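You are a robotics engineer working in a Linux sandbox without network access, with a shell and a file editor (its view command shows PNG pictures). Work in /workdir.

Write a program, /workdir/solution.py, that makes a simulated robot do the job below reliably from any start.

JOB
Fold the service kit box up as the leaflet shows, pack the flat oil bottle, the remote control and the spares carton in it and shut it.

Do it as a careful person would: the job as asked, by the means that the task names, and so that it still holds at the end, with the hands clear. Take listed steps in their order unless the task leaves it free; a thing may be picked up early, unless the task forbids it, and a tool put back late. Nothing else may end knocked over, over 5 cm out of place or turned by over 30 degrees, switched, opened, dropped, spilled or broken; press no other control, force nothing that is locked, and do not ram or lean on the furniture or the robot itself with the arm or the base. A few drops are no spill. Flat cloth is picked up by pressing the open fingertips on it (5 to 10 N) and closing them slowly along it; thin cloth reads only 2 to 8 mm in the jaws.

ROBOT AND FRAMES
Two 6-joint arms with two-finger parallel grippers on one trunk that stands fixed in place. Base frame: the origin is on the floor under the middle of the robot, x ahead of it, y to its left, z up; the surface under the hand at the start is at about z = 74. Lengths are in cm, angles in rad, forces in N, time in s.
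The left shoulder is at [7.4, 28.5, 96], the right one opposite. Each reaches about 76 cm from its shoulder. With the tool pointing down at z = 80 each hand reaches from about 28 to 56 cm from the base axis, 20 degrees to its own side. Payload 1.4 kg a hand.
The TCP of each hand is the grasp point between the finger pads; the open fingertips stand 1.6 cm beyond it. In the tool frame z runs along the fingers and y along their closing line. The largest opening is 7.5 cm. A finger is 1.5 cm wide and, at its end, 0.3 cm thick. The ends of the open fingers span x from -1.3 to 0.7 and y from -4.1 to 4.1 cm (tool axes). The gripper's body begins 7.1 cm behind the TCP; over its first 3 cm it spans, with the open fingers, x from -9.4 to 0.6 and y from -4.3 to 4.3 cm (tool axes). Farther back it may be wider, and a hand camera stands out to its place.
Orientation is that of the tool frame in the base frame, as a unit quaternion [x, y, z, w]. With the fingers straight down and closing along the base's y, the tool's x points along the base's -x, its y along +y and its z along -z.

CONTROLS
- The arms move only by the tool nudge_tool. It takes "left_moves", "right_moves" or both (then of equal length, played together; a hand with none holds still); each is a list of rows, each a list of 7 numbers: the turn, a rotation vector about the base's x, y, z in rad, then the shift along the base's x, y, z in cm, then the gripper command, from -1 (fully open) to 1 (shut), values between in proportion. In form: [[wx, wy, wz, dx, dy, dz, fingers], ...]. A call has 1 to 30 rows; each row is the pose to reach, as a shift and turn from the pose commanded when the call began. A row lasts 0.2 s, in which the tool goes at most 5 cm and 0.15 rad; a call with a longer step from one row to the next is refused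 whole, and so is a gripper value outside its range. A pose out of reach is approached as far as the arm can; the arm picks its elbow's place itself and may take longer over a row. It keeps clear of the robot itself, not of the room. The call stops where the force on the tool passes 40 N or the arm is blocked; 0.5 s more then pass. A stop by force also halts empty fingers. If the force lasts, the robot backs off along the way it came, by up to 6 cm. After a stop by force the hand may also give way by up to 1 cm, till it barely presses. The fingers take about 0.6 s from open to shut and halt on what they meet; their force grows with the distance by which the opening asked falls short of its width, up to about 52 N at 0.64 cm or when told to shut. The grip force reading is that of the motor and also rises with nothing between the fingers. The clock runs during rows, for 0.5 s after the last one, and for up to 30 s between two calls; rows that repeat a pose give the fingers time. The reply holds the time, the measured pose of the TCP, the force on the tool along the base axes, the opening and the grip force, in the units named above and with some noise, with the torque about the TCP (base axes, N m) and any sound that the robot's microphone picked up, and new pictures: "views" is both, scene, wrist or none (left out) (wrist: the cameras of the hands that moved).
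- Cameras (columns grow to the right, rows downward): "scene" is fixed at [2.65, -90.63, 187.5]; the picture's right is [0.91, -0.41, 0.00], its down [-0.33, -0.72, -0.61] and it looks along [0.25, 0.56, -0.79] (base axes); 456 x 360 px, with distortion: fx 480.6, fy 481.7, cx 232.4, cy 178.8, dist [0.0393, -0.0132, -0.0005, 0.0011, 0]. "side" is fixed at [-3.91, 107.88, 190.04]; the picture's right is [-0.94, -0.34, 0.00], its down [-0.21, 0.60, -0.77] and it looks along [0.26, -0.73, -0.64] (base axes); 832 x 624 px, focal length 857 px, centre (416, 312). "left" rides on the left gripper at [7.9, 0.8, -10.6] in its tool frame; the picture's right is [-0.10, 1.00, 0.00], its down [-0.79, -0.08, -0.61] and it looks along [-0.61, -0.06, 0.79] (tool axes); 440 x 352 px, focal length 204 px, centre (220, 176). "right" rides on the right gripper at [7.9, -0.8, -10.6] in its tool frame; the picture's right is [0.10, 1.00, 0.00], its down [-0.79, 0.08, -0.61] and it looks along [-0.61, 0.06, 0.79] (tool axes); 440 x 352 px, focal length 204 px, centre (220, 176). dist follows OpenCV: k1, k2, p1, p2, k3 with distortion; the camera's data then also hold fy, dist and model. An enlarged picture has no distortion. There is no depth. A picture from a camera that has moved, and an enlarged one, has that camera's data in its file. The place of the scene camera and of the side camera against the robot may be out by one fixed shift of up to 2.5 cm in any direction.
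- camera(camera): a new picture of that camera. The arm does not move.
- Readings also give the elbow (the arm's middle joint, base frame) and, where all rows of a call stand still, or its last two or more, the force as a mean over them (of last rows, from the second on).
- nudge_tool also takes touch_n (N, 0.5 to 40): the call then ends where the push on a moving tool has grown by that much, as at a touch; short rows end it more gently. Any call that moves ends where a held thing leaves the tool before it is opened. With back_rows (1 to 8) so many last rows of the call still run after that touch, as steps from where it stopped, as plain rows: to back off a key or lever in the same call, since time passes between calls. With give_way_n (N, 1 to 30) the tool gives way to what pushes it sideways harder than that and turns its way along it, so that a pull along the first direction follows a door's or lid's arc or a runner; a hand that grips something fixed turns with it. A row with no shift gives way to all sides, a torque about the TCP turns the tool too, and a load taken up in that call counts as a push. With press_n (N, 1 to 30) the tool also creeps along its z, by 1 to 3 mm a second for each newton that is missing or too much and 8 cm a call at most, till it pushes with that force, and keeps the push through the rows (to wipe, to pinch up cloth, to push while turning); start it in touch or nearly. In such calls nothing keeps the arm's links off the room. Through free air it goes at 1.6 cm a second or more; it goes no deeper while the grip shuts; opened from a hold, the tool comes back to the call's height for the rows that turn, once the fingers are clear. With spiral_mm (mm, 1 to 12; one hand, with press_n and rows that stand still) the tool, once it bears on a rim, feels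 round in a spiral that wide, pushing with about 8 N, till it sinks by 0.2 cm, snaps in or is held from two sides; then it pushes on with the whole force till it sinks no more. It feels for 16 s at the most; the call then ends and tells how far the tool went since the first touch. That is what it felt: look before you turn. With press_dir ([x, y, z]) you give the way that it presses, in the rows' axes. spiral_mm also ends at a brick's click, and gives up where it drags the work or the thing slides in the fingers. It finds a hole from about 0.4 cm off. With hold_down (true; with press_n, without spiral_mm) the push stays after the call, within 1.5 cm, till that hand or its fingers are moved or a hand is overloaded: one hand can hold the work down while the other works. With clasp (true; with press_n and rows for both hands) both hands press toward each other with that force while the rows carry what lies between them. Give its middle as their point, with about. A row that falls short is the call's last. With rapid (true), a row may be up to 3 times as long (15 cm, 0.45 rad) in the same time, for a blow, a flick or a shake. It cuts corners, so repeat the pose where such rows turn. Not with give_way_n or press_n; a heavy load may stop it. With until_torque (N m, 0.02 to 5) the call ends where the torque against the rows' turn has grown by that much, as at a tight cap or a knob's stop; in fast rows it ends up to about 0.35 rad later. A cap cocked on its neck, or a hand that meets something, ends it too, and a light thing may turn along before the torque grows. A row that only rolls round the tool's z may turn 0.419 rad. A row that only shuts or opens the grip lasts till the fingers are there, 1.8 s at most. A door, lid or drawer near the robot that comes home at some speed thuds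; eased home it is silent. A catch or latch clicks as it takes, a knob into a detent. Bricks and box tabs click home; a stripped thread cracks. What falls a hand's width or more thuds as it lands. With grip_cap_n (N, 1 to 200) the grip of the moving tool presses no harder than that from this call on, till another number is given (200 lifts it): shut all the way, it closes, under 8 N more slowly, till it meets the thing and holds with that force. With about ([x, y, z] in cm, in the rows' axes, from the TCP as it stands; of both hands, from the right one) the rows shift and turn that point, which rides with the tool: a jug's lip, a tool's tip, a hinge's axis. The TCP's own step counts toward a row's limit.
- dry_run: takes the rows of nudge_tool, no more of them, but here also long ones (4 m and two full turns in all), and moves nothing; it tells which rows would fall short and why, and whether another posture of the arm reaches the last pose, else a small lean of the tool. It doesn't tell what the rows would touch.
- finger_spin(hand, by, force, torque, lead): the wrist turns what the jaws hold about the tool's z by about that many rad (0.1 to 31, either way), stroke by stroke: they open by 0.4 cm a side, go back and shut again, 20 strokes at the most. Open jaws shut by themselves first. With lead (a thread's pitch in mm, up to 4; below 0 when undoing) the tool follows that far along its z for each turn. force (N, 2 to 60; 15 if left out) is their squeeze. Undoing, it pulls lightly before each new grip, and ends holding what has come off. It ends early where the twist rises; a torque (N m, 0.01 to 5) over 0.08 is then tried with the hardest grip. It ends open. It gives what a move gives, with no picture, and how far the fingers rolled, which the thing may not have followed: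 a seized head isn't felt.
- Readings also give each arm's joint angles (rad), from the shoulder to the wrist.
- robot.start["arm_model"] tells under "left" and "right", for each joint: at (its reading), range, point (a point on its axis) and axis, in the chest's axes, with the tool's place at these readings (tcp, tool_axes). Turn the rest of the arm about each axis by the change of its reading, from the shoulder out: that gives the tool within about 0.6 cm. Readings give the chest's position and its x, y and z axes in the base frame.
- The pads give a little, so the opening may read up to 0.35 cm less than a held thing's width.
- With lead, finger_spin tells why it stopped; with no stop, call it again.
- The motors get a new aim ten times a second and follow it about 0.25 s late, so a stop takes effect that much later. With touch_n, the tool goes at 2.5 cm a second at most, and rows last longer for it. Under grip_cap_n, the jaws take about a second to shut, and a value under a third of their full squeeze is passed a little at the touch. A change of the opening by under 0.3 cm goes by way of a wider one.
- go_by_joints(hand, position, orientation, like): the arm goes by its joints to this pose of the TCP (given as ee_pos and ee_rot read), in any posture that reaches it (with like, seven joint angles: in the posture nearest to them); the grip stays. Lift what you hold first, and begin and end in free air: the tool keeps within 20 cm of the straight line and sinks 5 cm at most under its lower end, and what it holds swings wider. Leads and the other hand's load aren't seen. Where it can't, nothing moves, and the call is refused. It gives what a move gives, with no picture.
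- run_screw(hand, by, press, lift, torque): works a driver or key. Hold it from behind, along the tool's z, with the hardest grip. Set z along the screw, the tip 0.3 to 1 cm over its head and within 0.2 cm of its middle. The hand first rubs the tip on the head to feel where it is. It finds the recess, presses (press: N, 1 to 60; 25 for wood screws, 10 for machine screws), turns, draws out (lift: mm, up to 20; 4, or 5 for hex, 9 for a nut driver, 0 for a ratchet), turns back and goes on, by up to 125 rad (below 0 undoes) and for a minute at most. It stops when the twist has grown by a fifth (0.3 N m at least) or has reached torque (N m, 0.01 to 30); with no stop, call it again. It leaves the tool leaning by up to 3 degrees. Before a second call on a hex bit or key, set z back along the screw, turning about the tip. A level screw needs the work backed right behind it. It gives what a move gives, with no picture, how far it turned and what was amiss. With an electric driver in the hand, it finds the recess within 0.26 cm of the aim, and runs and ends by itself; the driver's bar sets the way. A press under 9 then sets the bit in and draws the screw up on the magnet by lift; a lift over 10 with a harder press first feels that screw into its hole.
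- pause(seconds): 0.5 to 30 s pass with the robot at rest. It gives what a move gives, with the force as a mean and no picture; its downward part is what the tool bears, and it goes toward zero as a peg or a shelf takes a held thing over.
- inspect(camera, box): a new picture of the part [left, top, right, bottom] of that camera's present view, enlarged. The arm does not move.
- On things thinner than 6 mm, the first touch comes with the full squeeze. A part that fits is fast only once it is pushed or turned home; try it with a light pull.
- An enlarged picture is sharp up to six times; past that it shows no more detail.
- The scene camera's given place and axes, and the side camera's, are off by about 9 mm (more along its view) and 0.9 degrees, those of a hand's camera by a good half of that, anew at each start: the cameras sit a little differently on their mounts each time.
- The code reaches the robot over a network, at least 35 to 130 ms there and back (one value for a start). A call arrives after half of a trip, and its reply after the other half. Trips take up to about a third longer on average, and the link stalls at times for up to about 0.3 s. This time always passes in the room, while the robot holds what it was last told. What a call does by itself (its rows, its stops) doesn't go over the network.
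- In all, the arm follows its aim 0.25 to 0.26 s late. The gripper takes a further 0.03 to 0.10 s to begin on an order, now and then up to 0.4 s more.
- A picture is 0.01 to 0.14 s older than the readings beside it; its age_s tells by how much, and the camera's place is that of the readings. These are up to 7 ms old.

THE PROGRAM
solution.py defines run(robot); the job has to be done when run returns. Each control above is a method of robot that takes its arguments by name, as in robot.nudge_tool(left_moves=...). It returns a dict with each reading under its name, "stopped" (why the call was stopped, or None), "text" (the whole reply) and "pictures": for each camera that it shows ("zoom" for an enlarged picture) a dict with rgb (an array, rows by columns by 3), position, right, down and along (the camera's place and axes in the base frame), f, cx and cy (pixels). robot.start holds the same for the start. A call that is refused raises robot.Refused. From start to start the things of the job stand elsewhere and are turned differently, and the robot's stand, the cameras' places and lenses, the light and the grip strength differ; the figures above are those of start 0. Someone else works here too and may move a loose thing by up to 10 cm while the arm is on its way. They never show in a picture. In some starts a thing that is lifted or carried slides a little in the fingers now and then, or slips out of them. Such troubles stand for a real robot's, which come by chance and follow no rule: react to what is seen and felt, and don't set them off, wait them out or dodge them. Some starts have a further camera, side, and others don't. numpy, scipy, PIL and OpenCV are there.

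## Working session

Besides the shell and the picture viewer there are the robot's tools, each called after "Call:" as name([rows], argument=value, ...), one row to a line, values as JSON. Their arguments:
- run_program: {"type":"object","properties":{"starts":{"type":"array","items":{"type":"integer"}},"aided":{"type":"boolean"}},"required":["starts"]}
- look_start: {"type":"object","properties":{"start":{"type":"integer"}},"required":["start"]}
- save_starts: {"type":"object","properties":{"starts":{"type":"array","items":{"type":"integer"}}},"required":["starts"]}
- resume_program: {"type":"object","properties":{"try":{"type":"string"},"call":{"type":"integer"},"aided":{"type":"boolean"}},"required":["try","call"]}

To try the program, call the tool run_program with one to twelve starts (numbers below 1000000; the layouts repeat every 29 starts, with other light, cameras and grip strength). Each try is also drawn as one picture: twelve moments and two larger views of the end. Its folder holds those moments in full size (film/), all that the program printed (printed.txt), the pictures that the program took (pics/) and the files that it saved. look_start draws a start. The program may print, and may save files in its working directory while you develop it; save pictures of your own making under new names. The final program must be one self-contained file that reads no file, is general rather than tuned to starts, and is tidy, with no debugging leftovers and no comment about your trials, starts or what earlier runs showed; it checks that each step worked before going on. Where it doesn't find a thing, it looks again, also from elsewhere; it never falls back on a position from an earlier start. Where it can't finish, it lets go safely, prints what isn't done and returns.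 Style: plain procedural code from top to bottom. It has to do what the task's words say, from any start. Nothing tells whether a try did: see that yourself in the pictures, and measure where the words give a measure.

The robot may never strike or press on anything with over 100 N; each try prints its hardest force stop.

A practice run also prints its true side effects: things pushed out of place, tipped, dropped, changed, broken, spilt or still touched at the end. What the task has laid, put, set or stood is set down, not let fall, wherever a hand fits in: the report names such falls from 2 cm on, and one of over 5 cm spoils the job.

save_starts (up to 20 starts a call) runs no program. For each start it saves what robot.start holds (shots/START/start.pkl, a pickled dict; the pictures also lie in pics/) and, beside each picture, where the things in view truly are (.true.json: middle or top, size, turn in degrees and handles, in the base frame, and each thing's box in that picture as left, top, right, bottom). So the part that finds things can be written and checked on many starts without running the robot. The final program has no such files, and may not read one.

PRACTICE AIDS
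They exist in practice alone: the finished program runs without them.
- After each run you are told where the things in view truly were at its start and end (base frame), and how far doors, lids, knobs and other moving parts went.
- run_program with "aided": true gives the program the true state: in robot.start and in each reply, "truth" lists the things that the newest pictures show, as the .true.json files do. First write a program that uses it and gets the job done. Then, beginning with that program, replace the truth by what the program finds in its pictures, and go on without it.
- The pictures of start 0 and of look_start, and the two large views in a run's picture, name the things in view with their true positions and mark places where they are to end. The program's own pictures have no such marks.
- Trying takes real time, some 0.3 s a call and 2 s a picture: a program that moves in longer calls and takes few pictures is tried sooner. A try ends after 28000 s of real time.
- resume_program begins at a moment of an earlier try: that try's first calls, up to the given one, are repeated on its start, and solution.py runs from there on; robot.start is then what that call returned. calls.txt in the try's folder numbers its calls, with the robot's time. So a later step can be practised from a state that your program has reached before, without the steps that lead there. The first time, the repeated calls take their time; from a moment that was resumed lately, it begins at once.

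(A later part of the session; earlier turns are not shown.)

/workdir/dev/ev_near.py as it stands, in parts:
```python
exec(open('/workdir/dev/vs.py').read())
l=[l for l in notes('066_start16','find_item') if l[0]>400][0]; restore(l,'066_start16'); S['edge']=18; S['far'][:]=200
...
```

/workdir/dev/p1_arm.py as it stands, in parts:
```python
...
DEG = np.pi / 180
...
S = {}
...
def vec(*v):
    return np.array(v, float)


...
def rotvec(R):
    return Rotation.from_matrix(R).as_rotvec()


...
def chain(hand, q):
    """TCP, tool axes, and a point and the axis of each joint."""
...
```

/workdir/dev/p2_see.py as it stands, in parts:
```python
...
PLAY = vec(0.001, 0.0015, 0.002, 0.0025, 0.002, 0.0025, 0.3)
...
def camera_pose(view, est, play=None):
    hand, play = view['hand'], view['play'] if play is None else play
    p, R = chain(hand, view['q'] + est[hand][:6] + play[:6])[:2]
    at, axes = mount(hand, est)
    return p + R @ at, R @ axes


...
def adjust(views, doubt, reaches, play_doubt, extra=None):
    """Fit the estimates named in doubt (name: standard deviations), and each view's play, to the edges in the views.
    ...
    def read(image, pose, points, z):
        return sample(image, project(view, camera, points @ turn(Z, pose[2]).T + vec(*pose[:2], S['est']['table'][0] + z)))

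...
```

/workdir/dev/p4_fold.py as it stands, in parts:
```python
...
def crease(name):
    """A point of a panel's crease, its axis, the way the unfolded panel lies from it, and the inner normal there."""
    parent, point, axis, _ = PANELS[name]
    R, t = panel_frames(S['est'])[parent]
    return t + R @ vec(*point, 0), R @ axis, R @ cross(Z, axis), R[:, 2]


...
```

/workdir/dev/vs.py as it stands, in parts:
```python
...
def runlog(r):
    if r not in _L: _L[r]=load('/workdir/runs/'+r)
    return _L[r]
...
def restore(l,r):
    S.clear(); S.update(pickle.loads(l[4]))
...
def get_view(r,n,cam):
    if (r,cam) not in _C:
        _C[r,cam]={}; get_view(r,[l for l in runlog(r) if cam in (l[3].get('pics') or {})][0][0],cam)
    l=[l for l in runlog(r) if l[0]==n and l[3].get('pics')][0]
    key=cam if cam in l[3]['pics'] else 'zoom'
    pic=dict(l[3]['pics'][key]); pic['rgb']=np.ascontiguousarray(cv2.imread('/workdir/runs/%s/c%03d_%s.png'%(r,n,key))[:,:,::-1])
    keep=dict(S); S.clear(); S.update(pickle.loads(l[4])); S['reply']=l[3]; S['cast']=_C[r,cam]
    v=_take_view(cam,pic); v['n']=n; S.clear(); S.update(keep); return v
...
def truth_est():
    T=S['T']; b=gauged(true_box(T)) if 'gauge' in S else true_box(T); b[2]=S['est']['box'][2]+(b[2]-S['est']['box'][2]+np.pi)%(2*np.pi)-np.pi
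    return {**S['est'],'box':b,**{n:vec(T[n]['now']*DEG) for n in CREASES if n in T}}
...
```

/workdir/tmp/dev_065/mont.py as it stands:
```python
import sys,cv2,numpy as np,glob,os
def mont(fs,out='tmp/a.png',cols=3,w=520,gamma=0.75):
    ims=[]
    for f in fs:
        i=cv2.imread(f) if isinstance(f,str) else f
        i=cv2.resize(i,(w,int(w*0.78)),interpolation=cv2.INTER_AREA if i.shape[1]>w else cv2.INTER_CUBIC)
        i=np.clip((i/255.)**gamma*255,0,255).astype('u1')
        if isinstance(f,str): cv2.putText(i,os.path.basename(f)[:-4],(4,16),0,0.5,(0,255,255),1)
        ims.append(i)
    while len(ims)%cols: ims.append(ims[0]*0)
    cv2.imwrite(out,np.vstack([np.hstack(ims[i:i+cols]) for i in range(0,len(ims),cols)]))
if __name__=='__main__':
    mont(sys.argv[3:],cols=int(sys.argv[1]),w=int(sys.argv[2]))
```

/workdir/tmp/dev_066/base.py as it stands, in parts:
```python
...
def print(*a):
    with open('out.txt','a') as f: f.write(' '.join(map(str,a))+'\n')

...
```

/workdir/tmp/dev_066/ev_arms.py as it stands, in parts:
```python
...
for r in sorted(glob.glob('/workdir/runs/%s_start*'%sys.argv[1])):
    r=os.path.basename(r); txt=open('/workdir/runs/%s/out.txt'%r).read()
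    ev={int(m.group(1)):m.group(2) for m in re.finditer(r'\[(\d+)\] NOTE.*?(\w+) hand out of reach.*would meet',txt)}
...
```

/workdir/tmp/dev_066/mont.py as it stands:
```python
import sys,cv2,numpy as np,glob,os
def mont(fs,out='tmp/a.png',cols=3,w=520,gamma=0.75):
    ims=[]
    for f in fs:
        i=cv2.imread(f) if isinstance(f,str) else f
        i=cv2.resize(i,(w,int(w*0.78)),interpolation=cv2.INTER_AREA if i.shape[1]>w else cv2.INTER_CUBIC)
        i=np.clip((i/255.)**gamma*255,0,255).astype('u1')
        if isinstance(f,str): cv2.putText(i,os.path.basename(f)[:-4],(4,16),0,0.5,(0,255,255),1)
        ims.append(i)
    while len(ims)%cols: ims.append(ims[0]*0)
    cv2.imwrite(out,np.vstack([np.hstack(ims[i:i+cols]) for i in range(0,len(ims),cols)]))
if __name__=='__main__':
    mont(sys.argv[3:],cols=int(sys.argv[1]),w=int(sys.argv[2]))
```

```bash
cd /workdir; cat > dev/ev_break.py <<'E'
exec(open('/workdir/dev/vs.py').read())
import re
for r in sys.argv[1:]:
    lines=open('/workdir/runs/%s/out.txt'%r).read().split('\n')
    for i,l in enumerate(lines):
        m=re.match(r'\[(\d+)\] break (\S+) (\w+) (\(.*\)) (\S+) (\d+)',l)
        if not m: continue
        name,hand=m.group(2),m.group(3); dips=[]; res='?'; last=None
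        for k in lines[i+1:]:
            d=re.match(r'\[(\d+)\] dip (\S+) .* miss (\S+) tilt (\S+) w (\S+) (\d+)N',k)
            if d: dips.append('d%s t%s w%s %sN'%(d.group(2),d.group(4),d.group(5),d.group(6)))
            if 'SEEN' in k or 'TROUBLE' in k: break
            if ' miss ' in k: last=int(k[1:k.index(']')])
        try:
            L=[x for x in runlog(r) if x[0]==last and x[3].get('pics')][0]; v=get_view(r,last,hand); restore(L,r); T=S['T']
            at,axis,out,up=crease(name)
            if (out[0]<.7 or 'side' not in name) and os.environ.get('FAR'): continue
            e=truth_est(); before=dict(S['est']); S['est']=e
            a=adjust([v],{'box':vec(1,1,.02)},(12,9,6,4,3,2),3*PLAY)
            d=S['est']['box']-e['box']; pl=v['play']; R0=camera_pose(v,e,np.zeros(7))[1]; R1=camera_pose(v,e)[1]
            p0=chain(hand,v['q']+e[hand][:6])[0]; p1=chain(hand,v['q']+e[hand][:6]+pl[:6])[0]
            res='%3.0f'%T['top' if name=='inner' else name]['now']+' agree %.2f out-err %5.2f z %5.2f tilt-err %5.2f'%(a[0],(p1-p0-d*(1,1,0))@out,(p1-p0)[2],rotvec(R1@R0.T)@axis/DEG)
        except Exception as ex: res=repr(ex)[:40]
        print(r[:3],r[9:].ljust(3),name.ljust(5),hand[0],m.group(5),m.group(6),res,'|',' ; '.join(dips),flush=True)
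E
FAR=1 python3 dev/ev_break.py 068_start114 068_start107 $(ls runs | grep -E "^06[56]_")
```

```text
068 114 side- r 20 30 KeyError('T') | d-3.4 t4,0 w6.95 14N ; d-2.6 t3,0 w6.69 15N
068 114 side- r 20 30 KeyError('T') | d-3.2 t3,-1 w6.57 10N
068 114 side+ r 15 21 KeyError('T') | d-2.3 t-2,1 w5.47 13N ; d-1.5 t-2,1 w5.51 7N
068 114 side+ r 15 21 KeyError('T') | d-0.7 t-1,1 w6.0 12N
068 114 side+ r 15 21 KeyError('T') | d-1.3 t-2,1 w6.23 8N
068 107 side- r 20 30 KeyError('T') | d-3.4 t4,-0 w6.24 11N
068 107 side+ r 15 21 KeyError('T') | d-2.3 t-2,1 w6.3 14N
068 107 inner r 20 21 KeyError('T') | d-3.0 t4,2 w6.59 11N
068 107 inner r 20 30 KeyError('T') | d-3.6 t7,2 w6.53 12N
065 1   side+ l 20 30 KeyError('T') | d-3.4 t-3,-0 w6.57 14N
065 1   side+ l 20 30 KeyError('T') | d-4.0 t-3,-1 w6.12 9N
065 1   side- l 15 21 KeyError('T') | d-2.3 t2,0 w6.23 13N
065 1   inner l 20 21 KeyError('T') | d-3.0 t-4,2 w6.38 13N
065 1   inner l 20 30 KeyError('T') | d-3.6 t-6,2 w6.38 12N
065 1   inner l 20 30 KeyError('T') | d-4.2 t-6,2 w6.54 10N
065 1   wing+ r 20 30 KeyError('T') | d-3.2 t-4,1 w6.43 17N
065 1   wing- r 15 30 KeyError('T') | d-2.4 t2,-1 w6.26 14N
065 1   wing- r 15 30 KeyError('T') | d-3.0 t2,-0 w5.88 12N
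065 1   flap  r 20 30 KeyError('T') | d-3.2 t0,-2 w6.59 14N
065 10  side- r 20 30 KeyError('T') | d-3.4 t5,-0 w6.35 15N
065 10  side+ r 15 21 KeyError('T') | d-2.3 t-1,-0 w6.82 12N ; d-1.5 t-2,1 w6.11 15N
065 10  inner r 20 30 KeyError('T') | d-3.0 t3,2 w6.23 9N
065 10  inner r 20 30 KeyError('T') | d-3.6 t5,2 w6.26 13N
065 10  inner r 20 30 KeyError('T') | d-4.2 t5,2 w6.29 12N
065 10  wing+ l 15 21 KeyError('T') | d-2.4 t-2,-0 w6.17 14N
065 10  wing- l 20 30 KeyError('T') | d-3.3 t4,0 w6.54 11N
065 10  flap  l 20 30 KeyError('T') | d-3.1 t0,-2 w6.32 15N
065 12  side- r 20 30 KeyError('T') | d-3.4 t2,0 w5.73 16N ; d-2.6 t2,1 w5.55 7N
065 12  side+ r 15 30 KeyError('T') | d-2.3 t-2,-2 w6.54 14N
065 12  inner r 20 30 KeyError('T') | d-3.0 t3,2 w6.39 12N
065 12  inner r 20 30 KeyError('T') | d-3.6 t5,2 w6.15 13N
065 12  inner r 20 30 KeyError('T') | d-4.2 t3,3 w5.94 12N
065 12  inner r 20 30 KeyError('T') | d-4.8 t3,3 w5.55 13N ; d-4.0 t3,3 w5.85 12N
065 12  inner r 20 30 KeyError('T') | d-3.2 t3,2 w6.06 14N
065 13  side- r 20 30 KeyError('T') | d-3.4 t4,-0 w6.18 8N
065 13  side+ r 15 21 KeyError('T') | d-2.3 t-2,1 w6.29 14N
065 13  side+ r 15 21 KeyError('T') | d-2.9 t-2,0 w6.32 14N
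065 13  inner r 20 21 KeyError('T') | d-3.1 t3,2 w6.38 13N
065 13  inner r 20 30 KeyError('T') | d-3.7 t6,2 w6.84 8N ; d-2.9 t6,2 w6.5 8N
065 13  wing+ l 15 21 KeyError('T') | d-2.4 t-2,-1 w6.09 12N
065 13  wing- l 20 30 KeyError('T') | d-3.3 t4,1 w6.18 14N
065 13  flap  l 20 30 KeyError('T') | d-3.1 t1,-2 w6.47 16N
065 21  side- r 20 30 KeyError('T') | d-3.5 t4,-0 w6.59 11N
065 21  side+ r 15 21 KeyError('T') | d-2.3 t-2,1 w6.46 10N
065 21  side+ r 15 21 KeyError('T') | d-2.9 t-2,1 w5.86 14N
065 21  inner r 20 30 KeyError('T') | d-3.0 t4,2 w6.56 14N
065 21  wing+ l 15 21 KeyError('T') | d-2.4 t-2,-0 w5.98 14N
065 21  wing+ l 15 21 KeyError('T') | d-3.0 t-2,-0 w6.18 13N
065 21  wing- l 20 21 KeyError('T') | d-3.3 t4,0 w6.3 13N
065 21  flap  l 20 30 KeyError('T') | d-3.1 t0,-2 w6.43 14N
065 24  side- r 20 30 KeyError('T') | d-3.4 t4,-0 w6.35 16N
065 24  side+ r 15 21 KeyError('T') | d-2.3 t-2,1 w6.62 15N
065 24  inner r 20 21 KeyError('T') | d-3.0 t4,2 w6.5 14N
065 24  inner r 20 30 KeyError('T') | d-3.6 t6,2 w6.38 7N
065 24  wing+ l 15 21 KeyError('T') | d-2.4 t-2,-1 w6.24 13N
065 24  wing+ l 15 21 KeyError('T') | d-3.0 t-2,-0 w6.12 12N
065 24  wing- l 20 30 KeyError('T') | d-3.3 t4,1 w6.1 16N
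065 24  flap  l 20 30 KeyError('T') | d-3.1 t0,-2 w6.5 14N
065 3   side- r 20 30 KeyError('T') | d-3.5 t4,-1 w6.34 15N
065 3   side+ r 15 21 KeyError('T') | d-2.3 t-2,0 w6.12 7N
065 3   side+ r 15 21 KeyError('T') | d-2.9 t-2,0 w6.21 10N
065 3   side+ r 15 21 KeyError('T') | d-3.5 t-2,1 w6.17 14N
065 3   side+ r 15 21 KeyError('T') | d-4.1 t-3,-0 w5.71 10N ; d-3.3 t-2,1 w5.8 11N
065 3   inner r 20 30 KeyError('T') | d-3.0 t4,2 w6.27 12N
065 3   wing+ l 15 21 KeyError('T') | d-2.4 t-2,-0 w6.2 11N
065 3   wing+ l 15 21 KeyError('T') | d-3.0 t-2,-1 w6.01 14N
065 3   wing- l 20 30 KeyError('T') | d-3.3 t4,-0 w6.57 10N
065 3   flap  l 20 30 KeyError('T') | d-3.2 t1,-2 w6.66 15N
065 4   side- r 20 21 KeyError('T') | d-3.4 t4,-1 w6.26 14N
065 4   side+ r 15 21 KeyError('T') | d-2.3 t-2,3 w6.08 10N
065 4   side+ r 15 21 KeyError('T') | d-2.9 t-2,3 w5.8 11N ; d-2.1 t-2,3 w6.05 11N
065 4   inner r 20 30 KeyError('T') | d-3.0 t4,2 w6.41 12N
065 4   wing+ l 15 21 KeyError('T') | d-2.4 t-2,-1 w6.08 12N
065 4   wing+ l 15 21 KeyError('T') | d-3.0 t-2,-0 w5.9 12N
065 4   wing- l 20 21 KeyError('T') | d-3.3 t4,1 w6.37 15N
065 4   flap  l 20 30 KeyError('T') | d-3.0 t0,-2 w6.55 14N
065 5   side- r 20 30 KeyError('T') | d-3.4 t4,0 w6.33 13N
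065 5   side+ r 15 21 KeyError('T') | d-2.3 t-2,1 w6.2 14N
065 5   inner r 20 30 KeyError('T') | d-3.0 t2,2 w6.37 14N
065 5   wing+ l 15 21 KeyError('T') | d-2.4 t-2,-0 w6.34 8N
065 5   wing+ l 15 21 KeyError('T') | d-3.0 t-2,-0 w6.05 12N
065 5   wing- l 20 30 KeyError('T') | d-3.3 t4,-0 w6.48 9N
065 5   flap  l 20 30 KeyError('T') | d-3.0 t0,-2 w6.37 14N
065 6   side- r 20 30 KeyError('T') | d-3.4 t4,-1 w7.16 15N ; d-2.6 t3,-1 w7.27 10N
065 6   side- r 20 30 KeyError('T') | d-1.8 t2,-1 w6.08 14N
065 6   side+ r 15 21 KeyError('T') | d-2.3 t-2,1 w6.16 14N
065 6   inner r 20 21 KeyError('T') | d-3.1 t4,2 w6.62 13N
065 6   inner r 20 30 KeyError('T') | d-3.7 t6,2 w6.95 8N ; d-2.9 t6,2 w5.87 9N
065 6   wing+ l 15 21 KeyError('T') | d-2.4 t-2,-0 w5.98 14N
065 6   wing- l 20 30 KeyError('T') | d-3.2 t2,-0 w6.3 13N
065 6   flap  l 20 30 KeyError('T') | d-3.1 t-0,-2 w6.48 15N
065 8   side- r 20 30 KeyError('T') | d-3.4 t4,-1 w6.7 16N
065 8   side+ r 15 21 KeyError('T') | d-2.3 t-2,1 w6.16 13N
065 8   inner r 20 30 KeyError('T') | d-3.1 t3,2 w6.6 9N
065 8   wing+ l 15 30 KeyError('T') | d-2.4 t-1,2 w5.68 9N ; d-1.6 t-2,2 w5.48 14N
065 8   wing- l 20 30 KeyError('T') | d-3.3 t4,1 w6.96 16N ; d-2.5 t3,0 w7.02 16N
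065 8   wing- l 20 30 KeyError('T') | d-1.7 t2,1 w6.1 16N
066 12  side- r 20 30 KeyError('T') | d-3.4 t3,0 w5.79 6N ; d-2.6 t2,0 w5.64 12N
066 12  side+ r 15 21 KeyError('T') | d-2.3 t-2,1 w6.69 10N
066 12  side+ r 15 21 KeyError('T') | d-2.9 t-2,1 w6.3 12N
066 12  side+ r 15 21 KeyError('T') | d-3.5 t-3,1 w6.06 15N
066 12  inner r 20 30 KeyError('T') | d-3.0 t3,2 w6.21 12N
066 12  wing+ l 15 21 KeyError('T') | d-2.4 t-2,-1 w6.03 13N
066 12  wing- l 20 30 KeyError('T') | d-3.2 t2,0 w6.24 9N
066 12  flap  l 20 30 KeyError('T') | d-3.1 t1,-2 w6.69 13N
066 13  side- r 20 30 KeyError('T') | d-3.4 t4,-1 w6.12 15N
066 13  side+ r 15 21 KeyError('T') | d-2.3 t-2,1 w6.21 14N
066 13  side+ r 15 21 KeyError('T') | d-2.9 t-2,1 w6.32 8N
066 13  inner r 20 21 KeyError('T') | d-3.1 t3,2 w6.15 14N
066 13  inner r 20 30 KeyError('T') | d-3.7 t6,2 w6.47 9N
066 13  wing+ l 15 21 KeyError('T') | d-2.4 t-2,-1 w6.21 14N
066 13  wing- l 20 30 KeyError('T') | d-3.3 t4,0 w6.15 14N
066 13  flap  l 20 30 KeyError('T') | d-3.0 t1,-2 w6.47 16N
066 14  side- r 20 30 KeyError('T') | d-3.4 t3,-0 w6.18 10N
066 14  side+ r 15 21 KeyError('T') | d-2.3 t-2,1 w6.36 8N
066 14  inner r 20 30 KeyError('T') | d-3.1 t2,2 w6.42 8N
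066 14  wing+ l 15 21 KeyError('T') | d-2.4 t-2,-0 w6.24 10N
066 14  wing+ l 15 21 KeyError('T') | d-3.0 t-2,-1 w5.94 12N
066 14  wing+ l 15 30 KeyError('T') | d-3.6 t-2,2 w5.73 7N ; d-2.8 t-2,2 w5.52 8N
066 14  wing- l 20 30 KeyError('T') | d-3.2 t2,-1 w6.42 10N
066 14  flap  l 20 30 KeyError('T') | d-3.2 t1,-2 w6.51 15N
066 15  side- r 20 30 KeyError('T') | d-3.5 t4,-1 w6.49 16N
066 15  side+ r 15 21 KeyError('T') | d-2.3 t-2,-0 w6.53 15N
066 15  inner r 20 30 KeyError('T') | d-3.0 t4,2 w6.7 15N
066 15  wing+ l 15 21 KeyError('T') | d-2.4 t-2,-0 w6.43 12N
066 15  wing+ l 15 21 KeyError('T') | d-3.0 t-3,-0 w6.09 14N
066 15  wing- l 20 30 KeyError('T') | d-3.3 t4,0 w6.83 15N ; d-2.5 t4,0 w5.07 15N
066 15  flap  l 20 30 KeyError('T') | d-3.0 t1,-2 w6.36 14N
066 16  side- r 20 30 KeyError('T') | d-3.4 t4,-0 w6.29 14N
066 16  side+ r 15 21 KeyError('T') | d-2.3 t-2,0 w6.5 14N
066 16  inner r 20 30 KeyError('T') | d-3.0 t3,2 w6.46 14N
066 16  wing+ l 15 21 KeyError('T') | d-2.4 t-2,-1 w6.26 14N
066 16  wing- l 20 30 KeyError('T') | d-3.3 t3,1 w6.29 14N
066 16  flap  l 20 30 KeyError('T') | d-3.1 t1,-2 w6.46 14N
066 17  side- r 20 30 KeyError('T') | d-3.4 t5,0 w6.54 14N
066 17  side+ r 15 21 KeyError('T') | d-2.3 t-2,1 w6.32 13N
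066 17  inner r 20 30 KeyError('T') | d-3.0 t3,2 w6.39 12N
066 17  wing+ l 15 21 KeyError('T') | d-2.4 t-2,-1 w6.26 14N
066 17  wing- l 20 30 KeyError('T') | d-3.3 t3,1 w6.66 13N
066 17  flap  l 20 30 KeyError('T') | d-3.1 t-1,-2 w6.54 14N
066 18  side- r 20 30 KeyError('T') | d-3.5 t4,-1 w6.51 7N
066 18  side+ r 15 21 KeyError('T') | d-2.3 t-2,0 w6.44 10N
066 18  inner r 20 21 KeyError('T') | d-3.0 t3,2 w6.51 13N
066 18  inner r 20 21 KeyError('T') | d-3.6 t3,2 w6.58 9N
066 18  inner r 20 30 KeyError('T') | d-4.2 t5,2 w6.51 9N
066 18  wing+ l 15 30 KeyError('T') | d-2.4 t-2,3 w6.12 12N
066 18  wing+ l 15 30 KeyError('T') | d-3.0 t-3,2 w5.98 12N
066 18  wing- l 20 30 KeyError('T') | d-3.3 t4,1 w6.58 10N
066 18  flap  l 20 30 KeyError('T') | d-3.2 t0,-2 w6.51 14N
066 2   side- r 20 30 KeyError('T') | d-3.4 t4,-1 w6.27 9N
066 2   side+ r 15 21 KeyError('T') | d-2.3 t-2,1 w6.11 14N
066 2   side+ r 15 21 KeyError('T') | d-2.9 t-3,1 w6.01 14N
066 2   inner r 20 30 KeyError('T') | d-3.1 t3,2 w6.5 11N
066 2   inner r 20 30 KeyError('T') | d-3.7 t5,2 w6.34 10N
066 2   wing+ l 15 21 KeyError('T') | d-2.4 t-2,-0 w5.71 12N ; d-1.6 t-2,-1 w5.41 11N
066 2   wing+ l 15 21 KeyError('T') | d-0.8 t-1,0 w6.11 13N
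066 2   wing+ l 15 30 KeyError('T') | d-1.4 t-1,2 w5.74 10N ; d-0.6 t-1,2 w4.75 14N
066 2   wing- l 20 30 KeyError('T') | d-3.2 t4,-0 w6.83 16N ; d-2.4 t4,1 w6.73 16N
066 2   wing- l 20 30 KeyError('T') | d-1.6 t2,-0 w6.86 14N ; d-0.8 t3,1 w4.95 10N
066 2   flap  l 20 30 KeyError('T') | d-3.2 t1,-2 w6.77 16N ; d-2.4 t0,-3 w5.02 15N
066 20  side- r 20 30 KeyError('T') | d-3.4 t3,-0 w6.06 16N
066 20  side+ r 15 21 KeyError('T') | d-2.3 t-2,0 w6.54 14N
066 20  side+ r 15 21 KeyError('T') | d-2.9 t-2,0 w6.02 8N
066 20  side+ r 15 21 KeyError('T') | d-3.5 t-2,0 w5.71 8N ; d-2.7 t-2,1 w5.76 14N
066 20  inner r 20 21 KeyError('T') | d-3.0 t3,2 w6.64 14N
066 20  inner r 20 30 KeyError('T') | d-3.6 t6,2 w6.58 11N
066 20  wing+ l 15 30 KeyError('T') | d-2.4 t-2,-1 w6.06 10N
066 20  wing- l 20 30 KeyError('T') | d-3.2 t3,0 w6.18 16N
066 20  flap  l 20 30 KeyError('T') | d-3.2 t-0,-2 w6.23 16N
066 23  side- r 20 30 KeyError('T') | d-3.4 t3,1 w5.87 14N
066 23  side+ r 15 30 KeyError('T') | d-2.3 t-2,1 w6.27 15N
066 23  inner r 20 21 KeyError('T') | d-3.1 t3,2 w6.43 14N
066 23  inner r 20 30 KeyError('T') | d-3.7 t5,2 w6.75 9N ; d-2.9 t6,2 w6.14 9N
066 23  wing+ l 15 21 KeyError('T') | d-2.4 t-2,-1 w5.86 9N
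066 23  wing- l 20 30 KeyError('T') | d-3.3 t2,0 w6.11 14N
066 23  flap  l 20 30 KeyError('T') | d-3.1 t0,-2 w6.48 15N
066 25  side- r 20 30 KeyError('T') | d-3.4 t4,-1 w6.07 16N
066 25  side+ r 15 21 KeyError('T') | d-2.3 t-2,1 w6.47 14N
066 25  inner r 20 30 KeyError('T') | d-3.0 t4,2 w6.53 10N
066 25  wing+ l 15 21 KeyError('T') | d-2.4 t-3,-1 w5.95 15N
066 25  wing- l 20 30 KeyError('T') | d-3.3 t3,1 w6.47 16N
066 25  flap  l 20 30 KeyError('T') | d-3.0 t1,-2 w6.46 14N
066 8   side- r 20 30 KeyError('T') | d-3.4 t4,0 w6.78 16N ; d-2.6 t3,0 w6.36 16N
066 8   side- r 20 30 KeyError('T') | d-3.2 t3,-0 w6.56 12N
066 8   side+ r 15 21 KeyError('T') | d-2.3 t-2,0 w6.2 15N
066 8   inner r 20 21 KeyError('T') | d-3.1 t3,2 w6.4 10N
066 8   inner r 20 30 KeyError('T') | d-3.7 t6,2 w6.32 12N
066 8   wing+ l 15 21 KeyError('T') | d-2.4 t-2,-0 w5.96 11N
066 8   wing+ l 15 21 KeyError('T') | d-3.0 t-2,-1 w6.02 11N
066 8   wing- l 20 30 KeyError('T') | d-3.2 t4,-0 w6.6 9N
066 8   flap  l 20 30 KeyError('T') | d-3.0 t-0,-2 w6.48 16N
```

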